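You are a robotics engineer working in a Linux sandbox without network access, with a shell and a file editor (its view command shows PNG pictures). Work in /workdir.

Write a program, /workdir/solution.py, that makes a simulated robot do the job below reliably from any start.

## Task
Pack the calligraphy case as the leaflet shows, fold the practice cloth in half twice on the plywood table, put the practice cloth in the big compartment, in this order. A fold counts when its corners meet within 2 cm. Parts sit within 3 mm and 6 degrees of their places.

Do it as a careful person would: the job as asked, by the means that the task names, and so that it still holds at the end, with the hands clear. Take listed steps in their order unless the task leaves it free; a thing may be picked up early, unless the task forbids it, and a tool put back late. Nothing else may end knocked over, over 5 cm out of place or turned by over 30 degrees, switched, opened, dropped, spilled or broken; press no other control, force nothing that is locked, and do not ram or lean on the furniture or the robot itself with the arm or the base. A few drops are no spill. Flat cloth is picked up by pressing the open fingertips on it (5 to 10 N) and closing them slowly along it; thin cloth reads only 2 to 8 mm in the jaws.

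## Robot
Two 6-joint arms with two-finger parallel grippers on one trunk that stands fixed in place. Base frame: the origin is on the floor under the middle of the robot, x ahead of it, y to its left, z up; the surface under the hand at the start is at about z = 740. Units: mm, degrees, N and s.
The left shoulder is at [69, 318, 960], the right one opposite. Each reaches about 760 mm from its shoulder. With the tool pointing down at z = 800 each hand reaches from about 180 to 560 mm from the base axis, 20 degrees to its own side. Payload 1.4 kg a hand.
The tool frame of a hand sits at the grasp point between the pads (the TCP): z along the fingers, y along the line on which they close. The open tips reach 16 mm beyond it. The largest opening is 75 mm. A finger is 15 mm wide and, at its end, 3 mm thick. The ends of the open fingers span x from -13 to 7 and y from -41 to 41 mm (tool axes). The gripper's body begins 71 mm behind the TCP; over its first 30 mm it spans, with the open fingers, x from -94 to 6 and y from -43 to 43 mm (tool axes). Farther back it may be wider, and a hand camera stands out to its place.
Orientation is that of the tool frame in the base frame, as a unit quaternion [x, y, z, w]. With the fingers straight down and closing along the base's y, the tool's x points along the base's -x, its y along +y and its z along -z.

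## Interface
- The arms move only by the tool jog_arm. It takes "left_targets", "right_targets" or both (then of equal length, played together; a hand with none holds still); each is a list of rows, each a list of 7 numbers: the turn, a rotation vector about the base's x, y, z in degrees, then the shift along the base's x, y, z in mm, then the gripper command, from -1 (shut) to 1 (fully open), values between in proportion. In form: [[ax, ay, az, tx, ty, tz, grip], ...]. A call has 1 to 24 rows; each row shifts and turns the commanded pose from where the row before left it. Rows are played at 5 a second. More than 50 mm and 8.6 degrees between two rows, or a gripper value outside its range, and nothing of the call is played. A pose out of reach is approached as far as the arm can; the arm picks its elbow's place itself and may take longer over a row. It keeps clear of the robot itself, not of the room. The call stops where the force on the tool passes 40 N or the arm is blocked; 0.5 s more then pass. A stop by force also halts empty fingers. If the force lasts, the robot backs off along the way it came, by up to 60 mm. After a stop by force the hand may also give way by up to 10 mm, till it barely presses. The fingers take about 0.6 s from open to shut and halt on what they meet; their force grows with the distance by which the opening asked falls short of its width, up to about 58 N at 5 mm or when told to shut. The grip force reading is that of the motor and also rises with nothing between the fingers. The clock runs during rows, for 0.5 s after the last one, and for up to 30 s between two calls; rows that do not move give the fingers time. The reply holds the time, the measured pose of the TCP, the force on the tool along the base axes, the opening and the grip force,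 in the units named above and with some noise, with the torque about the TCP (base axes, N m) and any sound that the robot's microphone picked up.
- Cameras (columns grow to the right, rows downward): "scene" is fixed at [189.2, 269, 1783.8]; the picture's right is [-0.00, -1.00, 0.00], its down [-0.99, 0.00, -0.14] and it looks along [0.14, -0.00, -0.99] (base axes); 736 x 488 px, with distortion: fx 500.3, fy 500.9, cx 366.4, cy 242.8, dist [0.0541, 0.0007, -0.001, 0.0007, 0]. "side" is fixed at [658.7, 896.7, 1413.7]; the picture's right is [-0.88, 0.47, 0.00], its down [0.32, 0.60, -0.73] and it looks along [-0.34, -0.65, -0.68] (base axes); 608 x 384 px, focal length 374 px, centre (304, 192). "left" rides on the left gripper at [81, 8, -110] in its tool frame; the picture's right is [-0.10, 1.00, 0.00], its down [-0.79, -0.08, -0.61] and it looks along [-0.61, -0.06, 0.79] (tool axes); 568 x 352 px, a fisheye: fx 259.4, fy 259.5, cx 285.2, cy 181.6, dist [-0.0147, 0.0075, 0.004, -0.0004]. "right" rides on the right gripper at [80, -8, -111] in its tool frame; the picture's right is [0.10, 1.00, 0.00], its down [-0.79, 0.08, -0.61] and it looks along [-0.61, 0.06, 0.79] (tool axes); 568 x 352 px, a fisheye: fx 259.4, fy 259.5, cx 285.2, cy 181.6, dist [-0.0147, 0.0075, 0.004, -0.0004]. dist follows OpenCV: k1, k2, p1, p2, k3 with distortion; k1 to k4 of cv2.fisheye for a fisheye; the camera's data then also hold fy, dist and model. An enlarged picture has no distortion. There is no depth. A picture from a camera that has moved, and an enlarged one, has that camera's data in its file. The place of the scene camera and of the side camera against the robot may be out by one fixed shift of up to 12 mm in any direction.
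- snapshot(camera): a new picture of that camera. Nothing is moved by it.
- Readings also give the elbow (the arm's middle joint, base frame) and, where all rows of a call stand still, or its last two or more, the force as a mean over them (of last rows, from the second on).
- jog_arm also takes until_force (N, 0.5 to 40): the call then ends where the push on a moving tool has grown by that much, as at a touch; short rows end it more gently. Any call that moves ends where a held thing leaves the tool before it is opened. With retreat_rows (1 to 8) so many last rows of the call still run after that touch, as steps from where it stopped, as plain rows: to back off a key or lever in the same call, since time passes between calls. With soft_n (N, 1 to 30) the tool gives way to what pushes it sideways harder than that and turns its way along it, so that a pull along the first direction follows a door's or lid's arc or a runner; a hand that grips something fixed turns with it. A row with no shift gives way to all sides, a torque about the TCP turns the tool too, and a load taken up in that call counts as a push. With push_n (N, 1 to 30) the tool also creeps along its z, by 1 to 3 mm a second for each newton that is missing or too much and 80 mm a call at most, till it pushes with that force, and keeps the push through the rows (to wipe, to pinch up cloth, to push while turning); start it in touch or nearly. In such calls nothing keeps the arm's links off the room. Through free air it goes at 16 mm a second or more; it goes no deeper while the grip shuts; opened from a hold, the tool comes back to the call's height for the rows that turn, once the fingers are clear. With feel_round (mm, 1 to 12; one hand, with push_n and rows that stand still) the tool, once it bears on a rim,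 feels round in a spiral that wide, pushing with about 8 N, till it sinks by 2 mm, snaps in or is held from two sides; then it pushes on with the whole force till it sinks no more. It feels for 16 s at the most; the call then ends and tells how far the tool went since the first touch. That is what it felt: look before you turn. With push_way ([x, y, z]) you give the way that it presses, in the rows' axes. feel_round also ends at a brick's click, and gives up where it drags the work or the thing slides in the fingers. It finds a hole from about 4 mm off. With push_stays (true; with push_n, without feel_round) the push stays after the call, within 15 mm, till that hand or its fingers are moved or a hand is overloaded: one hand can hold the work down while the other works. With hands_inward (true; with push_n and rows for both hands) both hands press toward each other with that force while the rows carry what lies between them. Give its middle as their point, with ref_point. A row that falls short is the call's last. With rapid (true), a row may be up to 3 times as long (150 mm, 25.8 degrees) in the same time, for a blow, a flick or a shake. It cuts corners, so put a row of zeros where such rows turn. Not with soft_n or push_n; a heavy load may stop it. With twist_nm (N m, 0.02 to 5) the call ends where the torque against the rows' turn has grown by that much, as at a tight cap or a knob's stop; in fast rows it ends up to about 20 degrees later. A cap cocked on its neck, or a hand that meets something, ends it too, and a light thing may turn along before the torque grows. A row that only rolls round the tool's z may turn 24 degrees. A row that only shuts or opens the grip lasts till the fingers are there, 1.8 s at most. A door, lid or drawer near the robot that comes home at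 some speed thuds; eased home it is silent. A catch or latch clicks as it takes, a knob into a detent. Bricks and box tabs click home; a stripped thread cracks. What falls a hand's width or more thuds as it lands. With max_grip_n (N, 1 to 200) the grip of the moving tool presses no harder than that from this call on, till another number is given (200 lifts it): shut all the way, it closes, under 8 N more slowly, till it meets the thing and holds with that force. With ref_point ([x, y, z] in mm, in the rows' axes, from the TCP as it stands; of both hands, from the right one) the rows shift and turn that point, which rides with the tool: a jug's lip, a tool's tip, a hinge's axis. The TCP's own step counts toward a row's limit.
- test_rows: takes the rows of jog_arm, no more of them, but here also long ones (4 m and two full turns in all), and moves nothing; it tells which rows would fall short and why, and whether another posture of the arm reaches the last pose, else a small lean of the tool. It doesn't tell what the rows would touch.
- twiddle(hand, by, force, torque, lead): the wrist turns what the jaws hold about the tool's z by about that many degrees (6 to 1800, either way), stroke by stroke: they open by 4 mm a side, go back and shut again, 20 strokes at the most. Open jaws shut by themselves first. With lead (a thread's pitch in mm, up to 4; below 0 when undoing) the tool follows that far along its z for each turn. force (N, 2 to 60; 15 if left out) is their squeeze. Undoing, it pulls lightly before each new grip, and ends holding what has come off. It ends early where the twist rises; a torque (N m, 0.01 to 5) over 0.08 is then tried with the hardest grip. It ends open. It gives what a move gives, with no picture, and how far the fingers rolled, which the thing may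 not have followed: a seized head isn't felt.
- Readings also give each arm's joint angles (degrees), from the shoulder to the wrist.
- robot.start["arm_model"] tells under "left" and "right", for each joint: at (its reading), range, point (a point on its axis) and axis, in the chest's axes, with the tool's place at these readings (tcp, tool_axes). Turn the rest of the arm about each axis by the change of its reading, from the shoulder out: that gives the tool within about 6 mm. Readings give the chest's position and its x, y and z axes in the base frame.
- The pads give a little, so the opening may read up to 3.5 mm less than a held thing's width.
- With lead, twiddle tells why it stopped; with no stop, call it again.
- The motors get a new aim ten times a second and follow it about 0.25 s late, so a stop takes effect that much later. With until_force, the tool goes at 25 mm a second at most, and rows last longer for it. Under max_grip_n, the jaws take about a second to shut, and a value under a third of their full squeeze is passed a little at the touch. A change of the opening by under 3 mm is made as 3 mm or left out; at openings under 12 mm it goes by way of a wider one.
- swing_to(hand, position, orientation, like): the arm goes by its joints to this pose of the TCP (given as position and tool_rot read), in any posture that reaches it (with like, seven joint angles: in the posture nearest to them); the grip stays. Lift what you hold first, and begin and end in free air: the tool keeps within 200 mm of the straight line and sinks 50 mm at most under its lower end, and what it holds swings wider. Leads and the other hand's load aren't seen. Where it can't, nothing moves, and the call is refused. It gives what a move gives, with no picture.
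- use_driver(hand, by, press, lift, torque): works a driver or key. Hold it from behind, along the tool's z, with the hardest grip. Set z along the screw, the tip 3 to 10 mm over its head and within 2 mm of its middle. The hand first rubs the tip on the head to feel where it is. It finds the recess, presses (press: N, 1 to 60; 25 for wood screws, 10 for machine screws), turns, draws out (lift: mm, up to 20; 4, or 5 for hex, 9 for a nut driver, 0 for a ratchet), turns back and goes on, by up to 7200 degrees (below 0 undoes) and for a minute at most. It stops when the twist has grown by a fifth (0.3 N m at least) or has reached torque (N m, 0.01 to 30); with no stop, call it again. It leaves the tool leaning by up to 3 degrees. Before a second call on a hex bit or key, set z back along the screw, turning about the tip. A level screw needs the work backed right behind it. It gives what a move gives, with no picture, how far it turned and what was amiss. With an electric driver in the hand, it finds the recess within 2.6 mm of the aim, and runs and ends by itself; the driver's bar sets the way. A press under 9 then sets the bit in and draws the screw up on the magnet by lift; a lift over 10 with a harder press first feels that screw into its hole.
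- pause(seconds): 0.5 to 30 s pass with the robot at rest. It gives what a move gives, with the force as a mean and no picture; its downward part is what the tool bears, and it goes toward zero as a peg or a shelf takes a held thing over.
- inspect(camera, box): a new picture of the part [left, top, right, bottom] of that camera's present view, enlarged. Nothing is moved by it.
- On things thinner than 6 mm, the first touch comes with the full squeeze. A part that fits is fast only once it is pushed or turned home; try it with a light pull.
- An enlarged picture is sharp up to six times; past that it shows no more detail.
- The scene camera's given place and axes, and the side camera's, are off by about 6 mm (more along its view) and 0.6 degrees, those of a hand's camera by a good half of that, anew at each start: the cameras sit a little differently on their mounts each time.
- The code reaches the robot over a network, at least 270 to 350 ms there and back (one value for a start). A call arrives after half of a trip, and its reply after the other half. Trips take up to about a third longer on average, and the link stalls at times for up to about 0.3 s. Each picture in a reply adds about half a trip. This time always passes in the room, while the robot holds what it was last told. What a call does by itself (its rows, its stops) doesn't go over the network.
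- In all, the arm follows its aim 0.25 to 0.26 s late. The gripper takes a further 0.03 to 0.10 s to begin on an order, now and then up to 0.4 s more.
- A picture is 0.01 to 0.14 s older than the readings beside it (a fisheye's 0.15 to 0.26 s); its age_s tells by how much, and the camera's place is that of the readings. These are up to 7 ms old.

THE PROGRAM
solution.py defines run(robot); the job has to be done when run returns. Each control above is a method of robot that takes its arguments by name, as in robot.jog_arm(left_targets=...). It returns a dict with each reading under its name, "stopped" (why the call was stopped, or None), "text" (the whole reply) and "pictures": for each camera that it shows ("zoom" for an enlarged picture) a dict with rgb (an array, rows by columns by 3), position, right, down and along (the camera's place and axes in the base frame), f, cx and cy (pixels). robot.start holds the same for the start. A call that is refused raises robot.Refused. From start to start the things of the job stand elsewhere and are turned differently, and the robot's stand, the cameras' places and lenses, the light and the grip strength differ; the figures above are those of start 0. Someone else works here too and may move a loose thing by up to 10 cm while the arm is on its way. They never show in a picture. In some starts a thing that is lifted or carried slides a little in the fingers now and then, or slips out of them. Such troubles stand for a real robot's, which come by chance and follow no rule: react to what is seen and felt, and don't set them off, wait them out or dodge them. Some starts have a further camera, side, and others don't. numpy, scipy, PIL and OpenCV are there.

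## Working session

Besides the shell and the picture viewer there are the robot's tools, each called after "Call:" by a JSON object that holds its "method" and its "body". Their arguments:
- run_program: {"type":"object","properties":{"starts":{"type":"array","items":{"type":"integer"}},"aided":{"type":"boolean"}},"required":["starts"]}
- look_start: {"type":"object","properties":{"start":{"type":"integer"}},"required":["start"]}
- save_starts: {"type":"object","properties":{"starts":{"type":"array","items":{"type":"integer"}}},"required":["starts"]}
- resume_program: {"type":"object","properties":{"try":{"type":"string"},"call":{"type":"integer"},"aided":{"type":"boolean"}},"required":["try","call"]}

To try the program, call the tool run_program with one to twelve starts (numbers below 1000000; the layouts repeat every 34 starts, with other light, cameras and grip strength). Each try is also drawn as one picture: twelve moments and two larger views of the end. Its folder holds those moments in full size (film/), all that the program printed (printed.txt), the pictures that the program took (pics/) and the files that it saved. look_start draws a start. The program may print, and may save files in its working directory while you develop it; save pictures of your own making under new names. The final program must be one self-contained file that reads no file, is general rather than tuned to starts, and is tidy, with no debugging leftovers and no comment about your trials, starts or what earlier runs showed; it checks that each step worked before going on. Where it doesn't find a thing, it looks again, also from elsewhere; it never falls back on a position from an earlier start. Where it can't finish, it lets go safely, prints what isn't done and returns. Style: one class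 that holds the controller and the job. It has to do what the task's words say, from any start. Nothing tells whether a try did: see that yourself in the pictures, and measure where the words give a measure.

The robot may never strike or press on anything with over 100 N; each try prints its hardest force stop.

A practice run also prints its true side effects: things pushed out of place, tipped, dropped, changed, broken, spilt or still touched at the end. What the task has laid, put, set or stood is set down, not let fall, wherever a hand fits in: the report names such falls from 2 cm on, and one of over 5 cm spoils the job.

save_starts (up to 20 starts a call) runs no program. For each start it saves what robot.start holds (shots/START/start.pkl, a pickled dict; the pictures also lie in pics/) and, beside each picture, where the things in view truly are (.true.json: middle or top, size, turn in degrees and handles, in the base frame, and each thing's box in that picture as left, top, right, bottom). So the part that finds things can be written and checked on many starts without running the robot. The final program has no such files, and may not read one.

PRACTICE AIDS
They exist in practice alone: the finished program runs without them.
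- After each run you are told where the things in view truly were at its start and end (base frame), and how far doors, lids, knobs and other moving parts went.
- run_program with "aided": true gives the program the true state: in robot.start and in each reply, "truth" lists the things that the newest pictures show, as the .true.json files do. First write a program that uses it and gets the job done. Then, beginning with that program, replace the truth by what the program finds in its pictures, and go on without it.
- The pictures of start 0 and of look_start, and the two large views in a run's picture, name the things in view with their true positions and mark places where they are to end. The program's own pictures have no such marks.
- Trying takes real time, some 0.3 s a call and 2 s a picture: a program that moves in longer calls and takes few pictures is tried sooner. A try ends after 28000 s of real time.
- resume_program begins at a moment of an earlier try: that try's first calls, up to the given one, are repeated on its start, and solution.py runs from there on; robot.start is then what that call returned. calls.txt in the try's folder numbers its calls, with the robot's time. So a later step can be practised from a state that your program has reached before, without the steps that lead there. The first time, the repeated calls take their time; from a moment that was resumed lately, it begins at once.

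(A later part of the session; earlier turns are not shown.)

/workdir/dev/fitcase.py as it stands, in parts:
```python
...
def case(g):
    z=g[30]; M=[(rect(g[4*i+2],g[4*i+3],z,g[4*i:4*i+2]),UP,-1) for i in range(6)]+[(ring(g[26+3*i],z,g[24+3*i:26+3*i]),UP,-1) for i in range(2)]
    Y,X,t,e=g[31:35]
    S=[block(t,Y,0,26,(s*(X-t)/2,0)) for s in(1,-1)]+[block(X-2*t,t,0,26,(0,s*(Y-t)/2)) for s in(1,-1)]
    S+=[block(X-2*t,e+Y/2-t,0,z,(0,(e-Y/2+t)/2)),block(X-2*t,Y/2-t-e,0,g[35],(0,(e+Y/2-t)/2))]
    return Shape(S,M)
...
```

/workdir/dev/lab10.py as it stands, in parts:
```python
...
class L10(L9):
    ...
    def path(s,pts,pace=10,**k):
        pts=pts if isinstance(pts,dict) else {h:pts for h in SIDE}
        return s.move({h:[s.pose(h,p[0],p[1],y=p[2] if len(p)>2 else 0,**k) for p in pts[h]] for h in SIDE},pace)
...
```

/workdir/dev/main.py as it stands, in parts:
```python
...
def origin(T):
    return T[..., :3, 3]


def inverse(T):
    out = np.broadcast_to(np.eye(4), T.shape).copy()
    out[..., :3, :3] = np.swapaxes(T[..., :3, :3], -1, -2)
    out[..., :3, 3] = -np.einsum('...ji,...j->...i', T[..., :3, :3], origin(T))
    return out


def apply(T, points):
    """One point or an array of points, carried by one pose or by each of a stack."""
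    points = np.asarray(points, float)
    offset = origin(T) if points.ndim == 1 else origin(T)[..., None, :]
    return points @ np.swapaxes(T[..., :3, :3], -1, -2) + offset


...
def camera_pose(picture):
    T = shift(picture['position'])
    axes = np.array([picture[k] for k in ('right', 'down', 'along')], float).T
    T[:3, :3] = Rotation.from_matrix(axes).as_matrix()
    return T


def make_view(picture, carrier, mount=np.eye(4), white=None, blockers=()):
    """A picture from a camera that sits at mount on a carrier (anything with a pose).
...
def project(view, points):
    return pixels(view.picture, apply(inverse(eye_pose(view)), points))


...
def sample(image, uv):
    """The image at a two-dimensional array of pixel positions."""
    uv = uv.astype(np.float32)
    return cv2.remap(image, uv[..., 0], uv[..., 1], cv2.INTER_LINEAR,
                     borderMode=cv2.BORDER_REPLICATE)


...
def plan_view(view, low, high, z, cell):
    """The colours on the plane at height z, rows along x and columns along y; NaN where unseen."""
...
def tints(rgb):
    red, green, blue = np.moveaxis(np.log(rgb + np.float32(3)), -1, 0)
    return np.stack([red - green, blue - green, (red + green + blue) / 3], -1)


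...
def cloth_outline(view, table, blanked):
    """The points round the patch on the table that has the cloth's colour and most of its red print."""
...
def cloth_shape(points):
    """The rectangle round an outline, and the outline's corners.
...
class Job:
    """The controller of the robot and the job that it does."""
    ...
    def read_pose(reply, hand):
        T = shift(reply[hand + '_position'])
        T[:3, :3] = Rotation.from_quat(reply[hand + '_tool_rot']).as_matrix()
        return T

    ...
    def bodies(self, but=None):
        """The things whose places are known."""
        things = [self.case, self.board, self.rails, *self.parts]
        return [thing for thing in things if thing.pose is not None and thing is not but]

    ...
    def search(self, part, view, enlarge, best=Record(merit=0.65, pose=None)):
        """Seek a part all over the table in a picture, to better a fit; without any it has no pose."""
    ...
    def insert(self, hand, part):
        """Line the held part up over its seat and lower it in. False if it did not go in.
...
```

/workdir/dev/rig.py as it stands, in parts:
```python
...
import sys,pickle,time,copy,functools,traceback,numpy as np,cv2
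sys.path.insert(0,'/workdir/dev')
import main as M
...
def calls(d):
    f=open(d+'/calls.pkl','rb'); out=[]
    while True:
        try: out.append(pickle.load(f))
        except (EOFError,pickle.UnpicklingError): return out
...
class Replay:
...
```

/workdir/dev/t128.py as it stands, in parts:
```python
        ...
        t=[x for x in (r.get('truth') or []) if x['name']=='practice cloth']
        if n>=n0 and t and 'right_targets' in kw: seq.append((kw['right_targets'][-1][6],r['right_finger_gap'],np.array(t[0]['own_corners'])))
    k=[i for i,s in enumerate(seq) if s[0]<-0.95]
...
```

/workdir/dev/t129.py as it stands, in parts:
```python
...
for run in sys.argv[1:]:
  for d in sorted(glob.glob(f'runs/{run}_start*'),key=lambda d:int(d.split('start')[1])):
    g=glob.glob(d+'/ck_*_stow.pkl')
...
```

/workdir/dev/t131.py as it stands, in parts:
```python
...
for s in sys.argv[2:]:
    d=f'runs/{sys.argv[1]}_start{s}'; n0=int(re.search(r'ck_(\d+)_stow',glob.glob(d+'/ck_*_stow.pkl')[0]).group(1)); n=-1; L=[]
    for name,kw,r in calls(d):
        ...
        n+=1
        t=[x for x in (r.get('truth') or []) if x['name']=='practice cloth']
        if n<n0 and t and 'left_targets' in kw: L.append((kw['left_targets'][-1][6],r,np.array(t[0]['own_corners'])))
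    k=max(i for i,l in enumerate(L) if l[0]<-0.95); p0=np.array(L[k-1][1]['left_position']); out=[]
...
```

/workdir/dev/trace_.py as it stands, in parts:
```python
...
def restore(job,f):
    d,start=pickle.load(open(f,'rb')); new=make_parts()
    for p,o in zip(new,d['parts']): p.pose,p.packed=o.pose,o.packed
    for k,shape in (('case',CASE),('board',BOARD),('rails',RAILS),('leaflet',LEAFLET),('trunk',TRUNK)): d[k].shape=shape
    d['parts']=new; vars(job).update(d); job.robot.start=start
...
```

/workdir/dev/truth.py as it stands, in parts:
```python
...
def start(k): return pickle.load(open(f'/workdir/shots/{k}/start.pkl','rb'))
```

View /workdir/view/a.png

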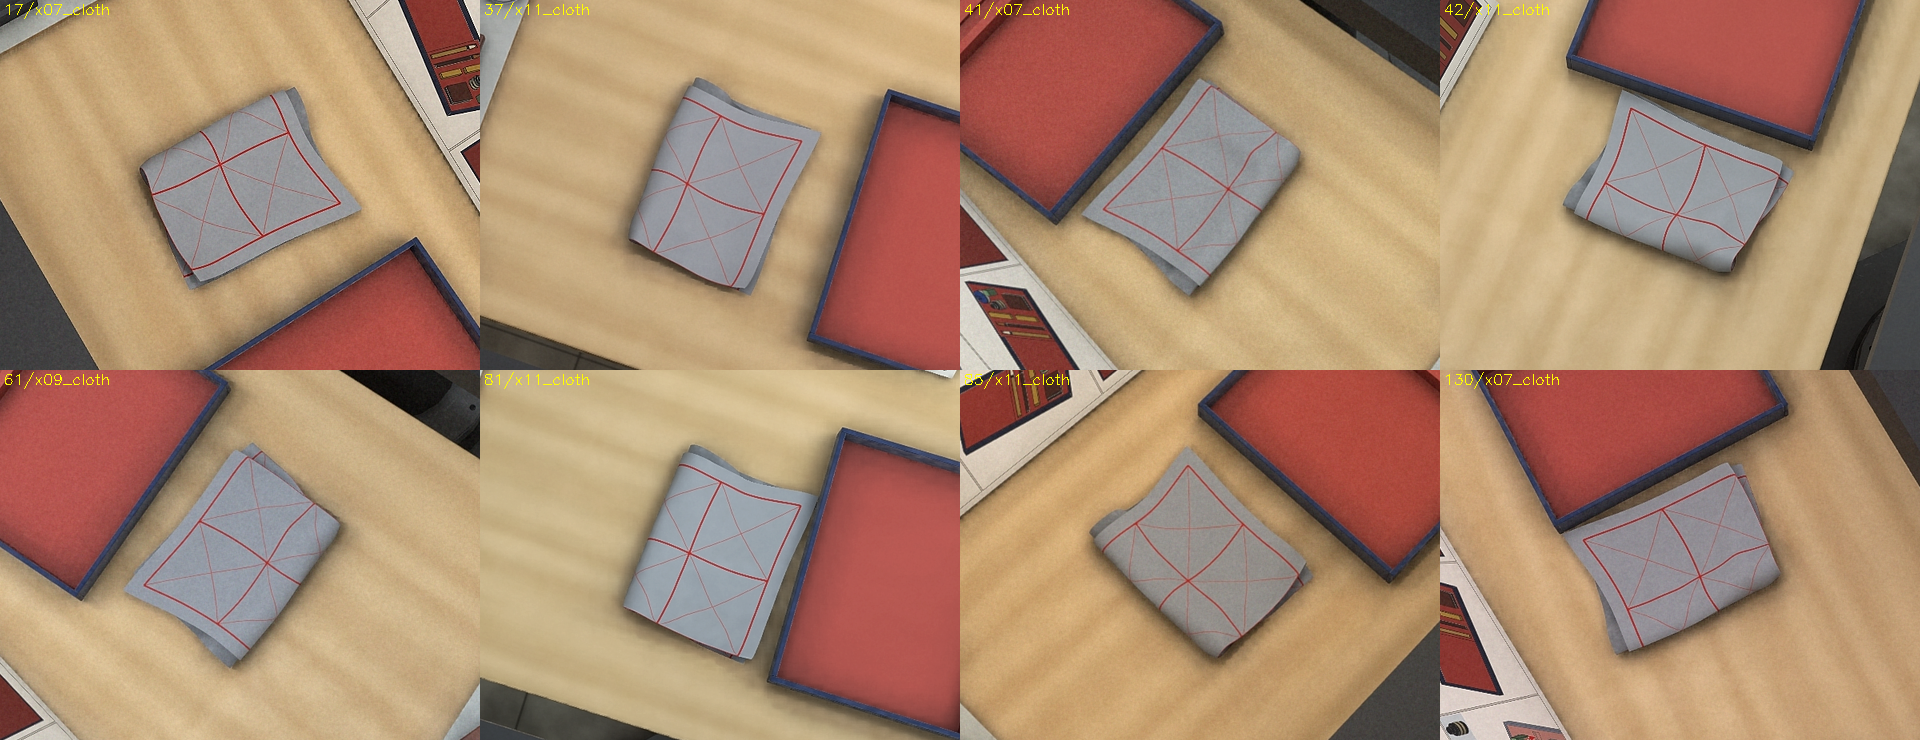

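```bash
cd /workdir; cat > dev/t132.py <<'E'
import sys; sys.path.insert(0,'/workdir/dev')
from rig import *
import glob,re
f=lambda v:str(np.round(v).astype(int).tolist()).replace(' ','')
rows=[]
for run in sys.argv[1:]:
  for d in sorted(glob.glob(f'runs/{run}_start*'),key=lambda d:int(d.split('start')[1])):
    g=glob.glob(d+'/ck_*_stow.pkl')
    if not g: continue
    n0=int(re.search(r'ck_(\d+)_stow',g[0]).group(1)); n=-1; L=[]
    for name,kw,r in calls(d):
        if isinstance(r,str): continue
        n+=1
        t=[x for x in (r.get('truth') or []) if x['name']=='practice cloth']
        if n<n0 and t and 'left_targets' in kw: L.append((kw['left_targets'][-1][6],r,np.array(t[0]['own_corners']),'right_targets' in kw))
    k=max(i for i,l in enumerate(L) if l[0]<-0.95); a=k
    while L[a-1][0]<-0.95: a-=1
    b=max(i for i,l in enumerate(L) if l[3])
    T=[Job.read_pose(L[i][1],'left') for i in (a,b,k-1)]
    tl=[np.degrees(np.arcsin(t[1,2])) for t in T]; ro=[np.degrees(np.arctan2(t[0,2],-t[2,2])) for t in T]
    C1,C2=L[b][2],L[k+2][2]
    print(d[5:].replace('start',''),'tilt',f(tl),'roll',f(ro),'f1',f((C1[0]-C1[3])[:2]),'end',f((C2[0]-C2[3])[:2]),f((C2[2]-C2[3])[:2]))
    rows.append([*tl,*ro,*(C1[0]-C1[3])[:2],*(C2[0]-C2[3])[:2]])
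R=np.array(rows); R=R[R[:,9]>-15]
A=np.c_[np.ones(len(R)),R[:,:3],R[:,4:6]]
for c in (6,8,9):
    w=np.linalg.lstsq(A,R[:,c],rcond=None)[0]; print(c,w.round(2),(A@w-R[:,c]).std().round(1),R[:,c].std().round(1))
E
python dev/t132.py 052 054 055 056 057
```

```text
052_17 tilt [-10,-10,6] roll [-2,19,31] f1 [5,2] end [13,0] [9,4]
052_31 tilt [5,-5,6] roll [-3,32,41] f1 [12,3] end [8,-41] [6,-26]
052_41 tilt [-5,5,1] roll [-2,25,31] f1 [3,4] end [14,-1] [12,7]
052_42 tilt [-10,1,4] roll [-1,31,41] f1 [2,5] end [13,-2] [3,2]
052_43 tilt [-11,-11,2] roll [-4,17,29] f1 [9,0] end [9,-3] [11,10]
052_51 tilt [-10,-10,6] roll [-2,19,31] f1 [7,2] end [11,-2] [9,2]
052_77 tilt [-11,-11,2] roll [-4,18,30] f1 [2,5] end [11,0] [9,8]
052_81 tilt [-5,11,-1] roll [-1,20,41] f1 [9,7] end [6,-99] [20,-71]
052_85 tilt [-10,-5,6] roll [-3,24,32] f1 [4,4] end [13,0] [13,12]
052_105 tilt [-10,-5,4] roll [-1,26,41] f1 [14,7] end [5,-94] [29,-51]
052_130 tilt [11,-5,-2] roll [1,24,38] f1 [11,-1] end [16,-2] [14,7]
052_266 tilt [10,-6,-1] roll [1,24,38] f1 [9,0] end [15,-3] [8,0]
054_17 tilt [-10,-10,1] roll [-2,21,31] f1 [0,5] end [6,-4] [-6,-5]
054_31 tilt [6,-5,7] roll [-3,32,41] f1 [13,2] end [16,-2] [4,-4]
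054_41 tilt [-5,4,-5] roll [-2,25,31] f1 [-1,7] end [4,-10] [-3,-3]
054_42 tilt [-9,0,3] roll [-1,30,42] f1 [0,7] end [8,-5] [-17,-14]
054_43 tilt [-11,-12,2] roll [-4,17,30] f1 [4,3] end [6,-3] [-2,-4]
054_51 tilt [-11,-10,5] roll [-2,19,32] f1 [5,2] end [9,-1] [-1,5]
054_65 tilt [5,-5,1] roll [-3,33,41] f1 [12,1] end [14,-2] [1,2]
054_77 tilt [-11,-12,1] roll [-4,17,30] f1 [3,2] end [5,-3] [-3,1]
054_81 tilt [-5,10,-6] roll [-1,20,42] f1 [1,4] end [5,-4] [-7,-3]
054_85 tilt [-11,-6,-5] roll [-3,24,32] f1 [4,2] end [6,-4] [-4,2]
054_105 tilt [-10,-6,4] roll [-2,27,42] f1 [9,7] end [6,-19] [-11,-7]
054_130 tilt [10,-5,-7] roll [1,24,43] f1 [10,2] end [2,-29] [-5,-18]
055_17 tilt [-10,-10,6] roll [-3,20,32] f1 [5,2] end [11,-8] [-3,-10]
055_31 tilt [6,1,-3] roll [-3,33,41] f1 [6,3] end [12,-2] [7,1]
055_41 tilt [-6,4,0] roll [-2,25,31] f1 [-2,5] end [6,-8] [-3,-10]
055_42 tilt [-10,-1,3] roll [-1,31,42] f1 [6,2] end [12,-8] [-9,-8]
055_43 tilt [-11,-11,12] roll [-5,17,30] f1 [6,3] end [8,-7] [-3,-7]
055_51 tilt [-11,-10,10] roll [-2,20,32] f1 [4,2] end [10,-4] [-3,-3]
055_65 tilt [1,0,1] roll [-2,33,41] f1 [8,-2] end [12,-2] [3,7]
055_77 tilt [-11,-12,11] roll [-4,17,29] f1 [2,4] end [11,-2] [-3,-4]
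055_81 tilt [-5,6,4] roll [-1,21,41] f1 [5,2] end [9,-7] [1,1]
055_85 tilt [-11,-10,5] roll [-3,19,32] f1 [6,2] end [10,-5] [-1,3]
055_105 tilt [-10,-5,4] roll [-1,26,41] f1 [4,2] end [10,-4] [-4,-5]
055_130 tilt [11,0,-3] roll [1,24,34] f1 [6,2] end [12,-1] [2,2]
056_17 tilt [-5,-5,6] roll [-2,24,32] f1 [4,2] end [13,1] [-2,-2]
056_31 tilt [1,0,2] roll [-3,33,41] f1 [4,3] end [9,-5] [-2,-7]
056_41 tilt [-11,-6,5] roll [-2,29,31] f1 [8,3] end [12,-3] [-14,-7]
056_42 tilt [-10,-5,4] roll [-1,25,41] f1 [5,1] end [11,-1] [3,-6]
056_43 tilt [-11,-6,2] roll [-4,23,40] f1 [5,3] end [11,-4] [2,-8]
056_51 tilt [-5,-5,5] roll [-2,19,27] f1 [0,6] end [10,-5] [4,2]
056_65 tilt [-4,-5,6] roll [-4,33,41] f1 [6,0] end [10,-4] [-2,-3]
056_77 tilt [-11,-6,1] roll [-4,23,39] f1 [2,4] end [9,-3] [1,3]
056_81 tilt [0,10,-1] roll [-1,20,41] f1 [5,3] end [12,-3] [4,0]
056_85 tilt [-11,-11,5] roll [-2,23,33] f1 [8,1] end [11,-2] [-2,-3]
056_105 tilt [-10,-6,4] roll [-1,25,41] f1 [7,1] end [11,-2] [3,10]
056_130 tilt [5,0,-7] roll [3,28,43] f1 [7,4] end [11,-7] [-10,-18]
057_17 tilt [-10,-10,11] roll [-3,20,26] f1 [1,6] end [13,-3] [4,-1]
057_37 tilt [-10,-5,4] roll [0,25,41] f1 [8,0] end [11,-6] [12,4]
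057_41 tilt [-6,4,5] roll [-2,24,27] f1 [0,5] end [12,-2] [3,2]
057_42 tilt [-10,-5,3] roll [0,21,41] f1 [2,5] end [9,-7] [-3,-9]
057_43 tilt [-11,-6,2] roll [-4,24,39] f1 [1,5] end [9,-11] [1,-11]
057_51 tilt [-10,-11,10] roll [-2,19,26] f1 [2,6] end [7,-15] [-2,-10]
057_61 tilt [-10,-5,3] roll [1,24,42] f1 [4,3] end [11,-3] [-7,-5]
057_77 tilt [-12,-6,2] roll [-4,22,39] f1 [3,3] end [13,-4] [1,0]
057_81 tilt [-5,5,4] roll [-1,20,42] f1 [5,2] end [5,-26] [1,-14]
057_85 tilt [-10,-10,10] roll [-2,19,26] f1 [6,3] end [11,-5] [1,2]
057_105 tilt [-10,-5,4] roll [-1,25,41] f1 [7,2] end [11,-7] [11,4]
057_130 tilt [11,0,-12] roll [1,24,39] f1 [5,3] end [12,-2] [0,0]
6 [-4.45  0.3  -0.32  0.17  0.04  0.22] 2.2 3.2
8 [ 6.96  0.28 -0.07  0.33  0.06  0.08] 2.0 2.7
9 [-1.15  0.13 -0.09  0.05  0.03 -0.08] 2.4 2.6
```

```bash
cd /workdir; cat > dev/t133.py <<'E'
import sys; sys.path.insert(0,'/workdir/dev')
from cl import *
import glob
def views(d):
    """the last two scene views of a run, rebuilt"""
    j=Job(Replay(d)); restore(j,glob.glob(d+'/ck_*_stow.pkl')[0]); L=[(n,kw,r) for n,kw,r in calls(d) if n in('snapshot','inspect') and kw['camera']=='scene']
    lens=j.robot.start['pictures']['scene']; out=[]
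    for n,kw,r in L[-2:]:
        if n=='snapshot': out.append(make_view(r['pictures']['scene'],j.overhead,white=j.whites['scene']))
        else: p=r['pictures']['zoom']; out.append(make_view(p,j.overhead,inverse(camera_pose(lens))@camera_pose(p),j.whites['scene']))
    C=[x for x in L[-1][2]['truth'] if x['name']=='practice cloth'][0]
    return j,out,C
if __name__=='__main__':
  ims=[]
  for d in sys.argv[1:]:
    j,vs,C=views('runs/'+d); v=vs[-1]; c=origin(j.case.pose); low=c[:2]+(-150,-20)
    rgb=plan_view(v,low,low+(300,230),TABLE+4,1.0); t=cv2.GaussianBlur(tints(rgb)-v.white,(3,3),0)
    wall=np.nanmedian(tints(sample(v.picture['rgb'],project(v,apply(j.case.pose,[(x,185.5,26) for x in range(-100,100,5)]))))-v.white,0)
    print(d,'cloth',np.median(t[120:180,90:140].reshape(-1,3),0).round(2),'wall',wall.round(2))
    P=cloth_outline(v,j.table,[j.leaflet,*j.bodies(j.case)]); im=np.ascontiguousarray(np.uint8(np.nan_to_num(rgb)))
    im=cv2.resize(im,None,fx=1.5,fy=1.5); cv2.polylines(im,[np.int32((P-low)[:,::-1]*1.5)],True,(0,255,0),1); ims.append(im[:,:,::-1]); print(cloth_shape(P).size.round())
  cv2.imwrite('view/a.png',np.hstack(ims))
E
python dev/t133.py 054_start41 054_start130 055_start77 056_start42 056_start130; grep -n "def tints" -A6 src/*.py
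```

```text
src/37_search.py:25:def tints(rgb):
src/37_search.py-26-    red, green, blue = np.moveaxis(np.log(rgb + np.float32(3)), -1, 0)
src/37_search.py-27-    return np.stack([red - green, blue - green, (red + green + blue) / 3], -1)
src/37_search.py-28-
src/37_search.py-29-
src/37_search.py-30-def white_point(view, case):
src/37_search.py-31-    """The tints of a neutral grey in a picture, judged by the plywood, first by that round the case."""Traceback (most recent call last):
  File "/workdir/dev/t133.py", line 17, in <module>
    rgb=plan_view(v,low,low+(300,230),TABLE+4,1.0); t=cv2.GaussianBlur(tints(rgb)-v.white,(3,3),0)
  File "/workdir/dev/main.py", line 480, in plan_view
    colour = sample(view.picture['rgb'], uv).astype(np.float32) + 1
             ~~~~~~^^^^^^^^^^^^^^^^^^^^^^^^^
  File "/workdir/dev/main.py", line 340, in sample
    return cv2.remap(image, uv[..., 0], uv[..., 1], cv2.INTER_LINEAR,
           ~~~~~~~~~^^^^^^^^^^^^^^^^^^^^^^^^^^^^^^^^^^^^^^^^^^^^^^^^^
                     borderMode=cv2.BORDER_REPLICATE)
                     ^^^^^^^^^^^^^^^^^^^^^^^^^^^^^^^^
cv2.error: OpenCV(4.12.0) /io/opencv/modules/imgproc/src/imgwarp.cpp:1713: error: (-215:Assertion failed) dst.cols < SHRT_MAX && dst.rows < SHRT_MAX && src.cols < SHRT_MAX && src.rows < SHRT_MAX in function 'remap'
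```

View /workdir/view/a.png

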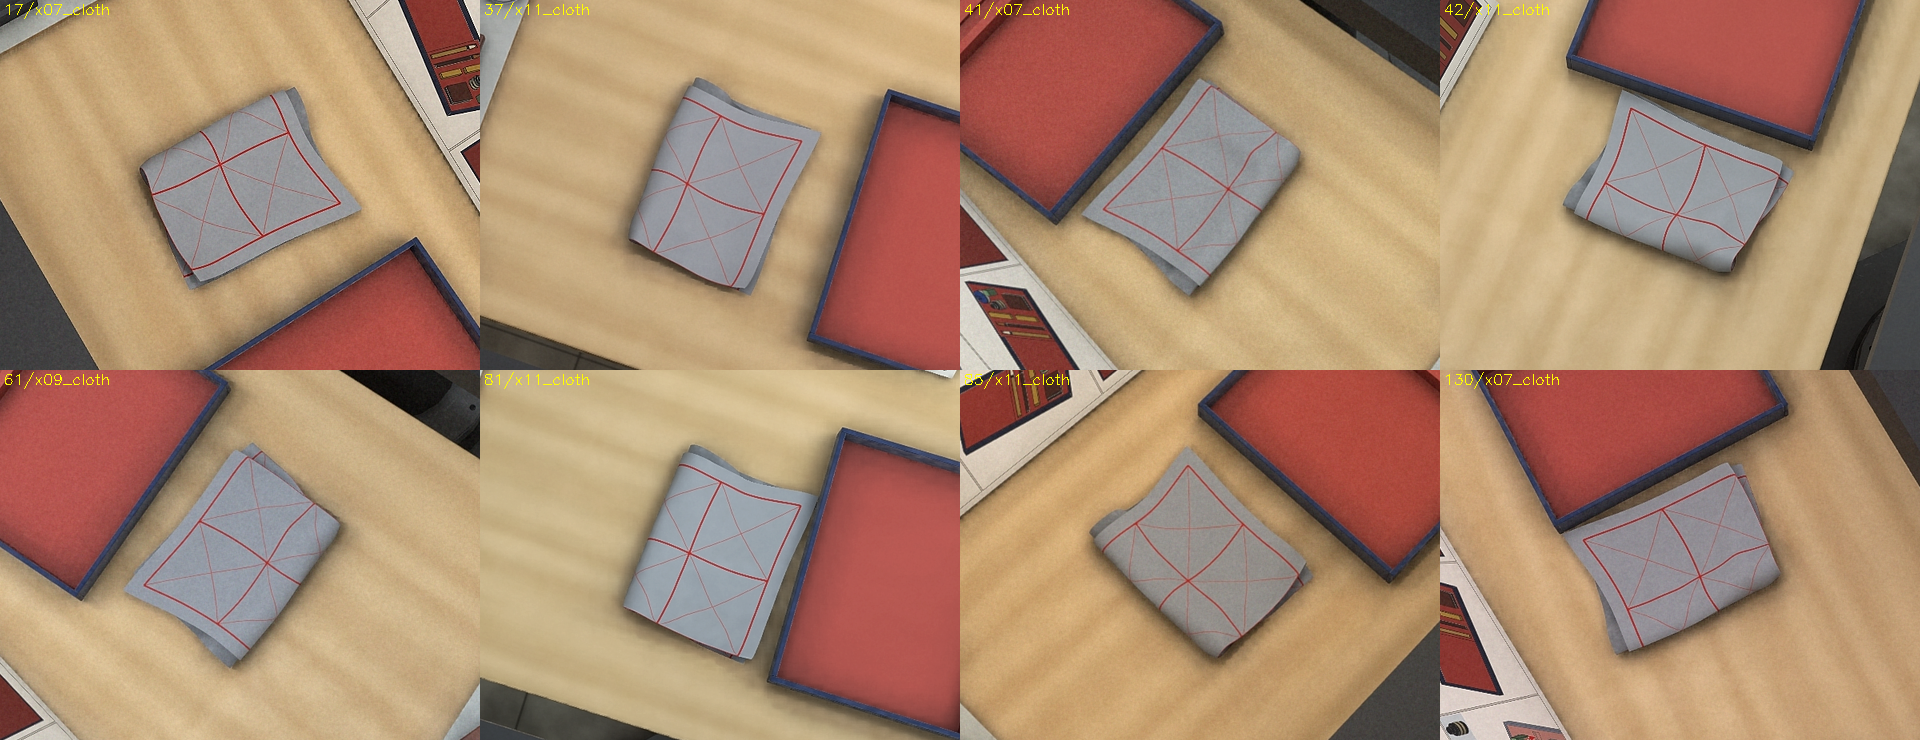

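```bash
cd /workdir && wc -l src/*.py && cat src/38_cloth_model.py
```

```text
   190 src/10_geometry.py
   293 src/20_vision.py
   197 src/30_things.py
    60 src/35_ground.py
   336 src/37_search.py
   189 src/38_cloth_model.py
   381 src/40_control.py
    78 src/50_find.py
   408 src/60_parts.py
   332 src/70_cloth.py
    34 src/90_run.py
  2498 total
# ------------------------------------------------------------------------------------------- cloth

CLOTH = np.array([343.0, 274.0])
# Each hand pinches the cloth this far from its edge, which leaves the span between the two.
MARGIN, PINCH_GAP = 21.0, 50.0
SPAN = CLOTH[1] - 2 * MARGIN
PRESS = 8.0
SCOOP_GAP, SCOOP_DEPTH, ROLL = 36.0, 33.0, 46.0


def fingertips(yaw, tilt):
    """The tool pose that has the lower edge of the fingertips at the origin."""
    T = hand_pose(np.zeros(3), yaw, tilt)
    return lift(5.6 * np.abs(T[..., 2, 0])) @ T @ lift(-16)


def clearance(left, right):
    """The room between the arms for each pair of tool poses, with balls standing for the links."""
    balls = []
    for hand, T in zip(SIDE, (left, right)):
        top, elbow, bend, wrist = map(origin, chain(hand, backward(hand, T))[1:5])
        arm = np.stack([top, (top + elbow) / 2, elbow, (elbow + bend) / 2, bend, wrist], -2)
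        tool = apply(T, [(0, 0, 0), (-22, 0, -38), (-58, 0, -90), (-25, 0, -90), (81, 0, -110)])
        balls.append(np.concatenate([arm, tool], -2))
    radii = np.array([70, 70, 84, 66, 80, 76, 20, 34, 50, 50, 44])
    return (norm(balls[0][:, None, :, None] - balls[1][:, None]) - radii[:, None] - radii).min((2, 3))


def skimming(T, gap, height):
    """The tool pose moved up or down so that its open fingertips are that high over the table."""
    tips = apply(T, np.c_[(*grid((-5.9, 5.3), (-gap / 2 - 3, gap / 2 + 3)), np.full(4, 16.0))])
    return lift(TABLE + height - tips[:, 2].min()) @ T


def scooping(crease):
    """The frame of the shut fingertips that hold a crease on the table.

    Here and below a crease runs along its frame's y, with the flaps toward x.
    """
    return crease @ shift((SCOOP_DEPTH, 0, 4)) @ turn(Y, -ROLL)


def laying(spine):
    """Frames of the hanging cloth's middle as it is dragged down flat.

    The flaps touch down in a nearly level sweep: a flap that is lowered onto its edge curls under.
    """
    out, up = (250, 250, 195, 160, 95, 42, 25, 0), (176, 166, 150, 128, 75, 24, 8, 5)
    return spine @ shift(np.c_[out, np.zeros(8), up]) @ turn(Y, -40)


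def hoisting(start, end):
    """Frames of the cloth's middle as it is pinched, lifted till it hangs free and brought to a frame."""
    top, steps = lift(186) @ start, np.linspace(0, 1, 5)[:-1]
    turned = untwist(inverse(top) @ end) * (1, 1, 1, 0, 0, 0)
    across = shift(np.outer(steps, origin(end - top))) @ top @ [twist(k * turned) for k in steps]
    return np.array([start, lift(25) @ start, lift(75) @ start, *across])


def turning_over(spine):
    """Frames of the left fingertips as they lay their end of the spine on the other end.

    They keep a little toward the flaps, so that the loose corner slides round on the table and is
    only drawn onto the cloth at the last: pushed over cloth it sticks and curls under.
    """
    angle = np.r_[np.arange(10, 180, 20), 180, 180]
    aside = np.outer((angle / 180) ** 2, (4, -5, 3)) + 9 * UP
    aside[-1] = (-10, 3, 9)
    radius = SPAN / 2 - 16 * np.sin(np.radians(angle))
    return spine @ shift(aside) @ turn(Y, -ROLL) @ turn(Z, -angle) @ shift(np.outer(radius, (0, 1, 0)))


def towing(crease, case):
    """Frames of the fingertips that take a crease and draw it over the wall into the compartment."""
    end, hold = case @ shift((0, 50, 5)) @ turn(Z, 90), scooping(crease)
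    far, aside, _ = origin(inverse(end) @ hold)
    out = np.r_[far - 18, np.linspace(far - 48, 92, 4), 50, 22, 7, 0]
    up = np.r_[48, np.full(4, 68), 60, 36, 18, 9]
    left = np.clip((out - 92) / (far - 110), 0, 1)
    way = (end @ shift(np.c_[out, aside * left, up]) @ turn(Z, heading((inverse(end) @ crease)[:3, X]) * left)
           @ turn(Y, -np.interp(out, (7, 22), (32, ROLL))))
    return np.array([hold, shift(-6 * crease[:3, X]) @ lift(22) @ hold, *way])


def cloth_outline(view, table, blanked):
    """The points round the patch on the table that has the cloth's colour and most of its red print."""
    low = table.min(0)
    tint = tints(plan_view(view, low, table.max(0), TABLE + 4, 1.0)) - view.white
    red, blue, bright = np.moveaxis(cv2.GaussianBlur(tint, (3, 3), 0), -1, 0)
    mask = np.uint8((red < 0.3) & (np.abs(blue - 0.07) < 0.17) & (bright > -1))
    mask *= cover(np.zeros_like(mask), table - low, 1)
    for body in blanked:
        cover(mask, shadow(view, apply(body.pose, body.shape.points), TABLE + 4) - low, 0)
    for operation in (cv2.MORPH_CLOSE, cv2.MORPH_OPEN):
        mask = cv2.morphologyEx(mask, operation, np.ones((7, 7)))
    outlines, _ = cv2.findContours(mask, cv2.RETR_EXTERNAL, cv2.CHAIN_APPROX_NONE)
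    red = np.nan_to_num(red)
    printed = cv2.GaussianBlur(red, (0, 0), 1.5) - cv2.GaussianBlur(red, (0, 0), 6) > 0.04
    printed &= cv2.erode(mask, np.ones((15, 15))) > 0
    shares = [printed[cv2.drawContours(np.zeros_like(mask), [line], 0, 1, -1) > 0].sum() for line in outlines]
    if max(shares, default=0) < 300:
        return None
    return np.float32(low + outlines[np.argmax(shares)][:, 0, ::-1])


def cloth_shape(points):
    """The rectangle round an outline, and the outline's corners.

    The corners are indexed by their side along the rectangle's x, then y, the lower first.
    """
    middle, _, angle = cv2.minAreaRect(points)
    frame = shift((*middle, TABLE + 1)) @ turn(Z, (angle + 45) % 90 - 45)
    points = np.c_[points, np.full(len(points), TABLE + 1)]
    flat = apply(inverse(frame), points)[:, :2]
    corners = points[[[(flat @ (x, y)).argmax() for y in (-1, 1)] for x in (-1, 1)]]
    return Record(frame=frame, size=np.ptp(flat, axis=0), corners=corners, points=points)


def skew(cloth):
    """The angle from the base's x to the cloth's long side."""
    return (heading(cloth.frame[:3, cloth.size.argmax()]) + 90) % 180 - 90


def near_side(cloth, frame, ys):
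    """The points of an outline that are lowest along a frame's x, at these places along its y."""
    flat = apply(inverse(frame), cloth.points)
    return apply(frame, [(flat[np.abs(flat[:, 1] - y) < 10, 0].min(), y, 0) for y in ys])


def crease_between(right, left):
    return shift((right + left) / 2) @ turn(Z, heading(left - right) - 90)


def middle_line(cloth):
    """The frame of the line that halves the open cloth."""
    frame = crease_between(*cloth.corners.mean(0))
    return crease_between(*(near_side(cloth, frame @ turn(Z, angle), [0])[0] for angle in (90, -90)))


def cloth_tints(view, frame, xs, ys):
    """The tints on a grid in a frame's plane; NaN where the camera does not see it."""
    points = apply(frame, np.stack(np.broadcast_arrays(xs[:, None], ys, 0.0), -1))
    uv = project(view, points)
    seen = in_picture(view, uv)
    for body in riders(view):
        seen &= ~hidden(body, origin(eye_pose(view)), points.reshape(-1, 3)).reshape(seen.shape)
    return np.where(seen[..., None], tints(sample(view.picture['rgb'], uv)) - view.white, np.nan)


def still_there(view, cloth):
    """Whether no plywood shows where the cloth was measured to lie."""
    xs = np.arange(-200, 200, 4.0)
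    inside = np.zeros((len(xs), len(xs)), np.uint8)
    cv2.fillPoly(inside, [np.int32((apply(inverse(cloth.frame), cloth.points)[:, 1::-1] - xs[0]) / 4)], 1)
    bare = cv2.erode(inside, np.ones((7, 7))) * (cloth_tints(view, cloth.frame, xs, xs)[..., 1] < -0.08)
    return cv2.morphologyEx(bare, cv2.MORPH_OPEN, np.ones((3, 3))).sum() < 40


def mean_seen(values, axis):
    return np.nansum(values, axis) / np.where(np.isnan(values).all(axis), np.nan, np.isfinite(values).sum(axis))


def red_lines(profile):
    """How much redder than its surroundings each place is, in a profile with steps of 0.5 mm."""
    seen, red = np.isfinite(profile) * 1.0, np.nan_to_num(profile)
    near, wide = (gaussian_filter1d(red, s) / (gaussian_filter1d(seen, s) + 1e-6) for s in (2.5, 10))
    return (near - wide) * (gaussian_filter1d(seen, 4) > 0.9)


def edge_distance(view, frame):
    """How far from a frame's origin, against its y, the cloth ends on the plywood; None if unseen."""
    ys = np.arange(12, -48, -0.5)
    wood = mean_seen(cloth_tints(view, frame, np.arange(-14, 15, 2.0), ys)[..., 1], 0) < -0.08
    return -ys[wood.argmax()] if wood.any() else None


def print_offset(view, frame, lines, gathers=(0,)):
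    """Where along a frame's x the middle of the cloth is, by the red lines at these distances from it.

    The frame's y points into the cloth. A pinch has drawn the lines in by one of the gathers.
    """
    xs = np.arange(-200, 200, 0.5)
    red = red_lines(mean_seen(cloth_tints(view, frame, xs, np.arange(8, 40, 2.0))[..., 0], 1))
    offset, gather = grid(np.arange(-26, 26, 0.5), gathers)
    score = sum(np.interp(offset + side * (line - gather), xs, red) / (1 + line / 80)
                for line in lines for side in (1, -1))
    return Record(offset=offset[score.argmax()], gather=gather[score.argmax()], score=score.max())
```

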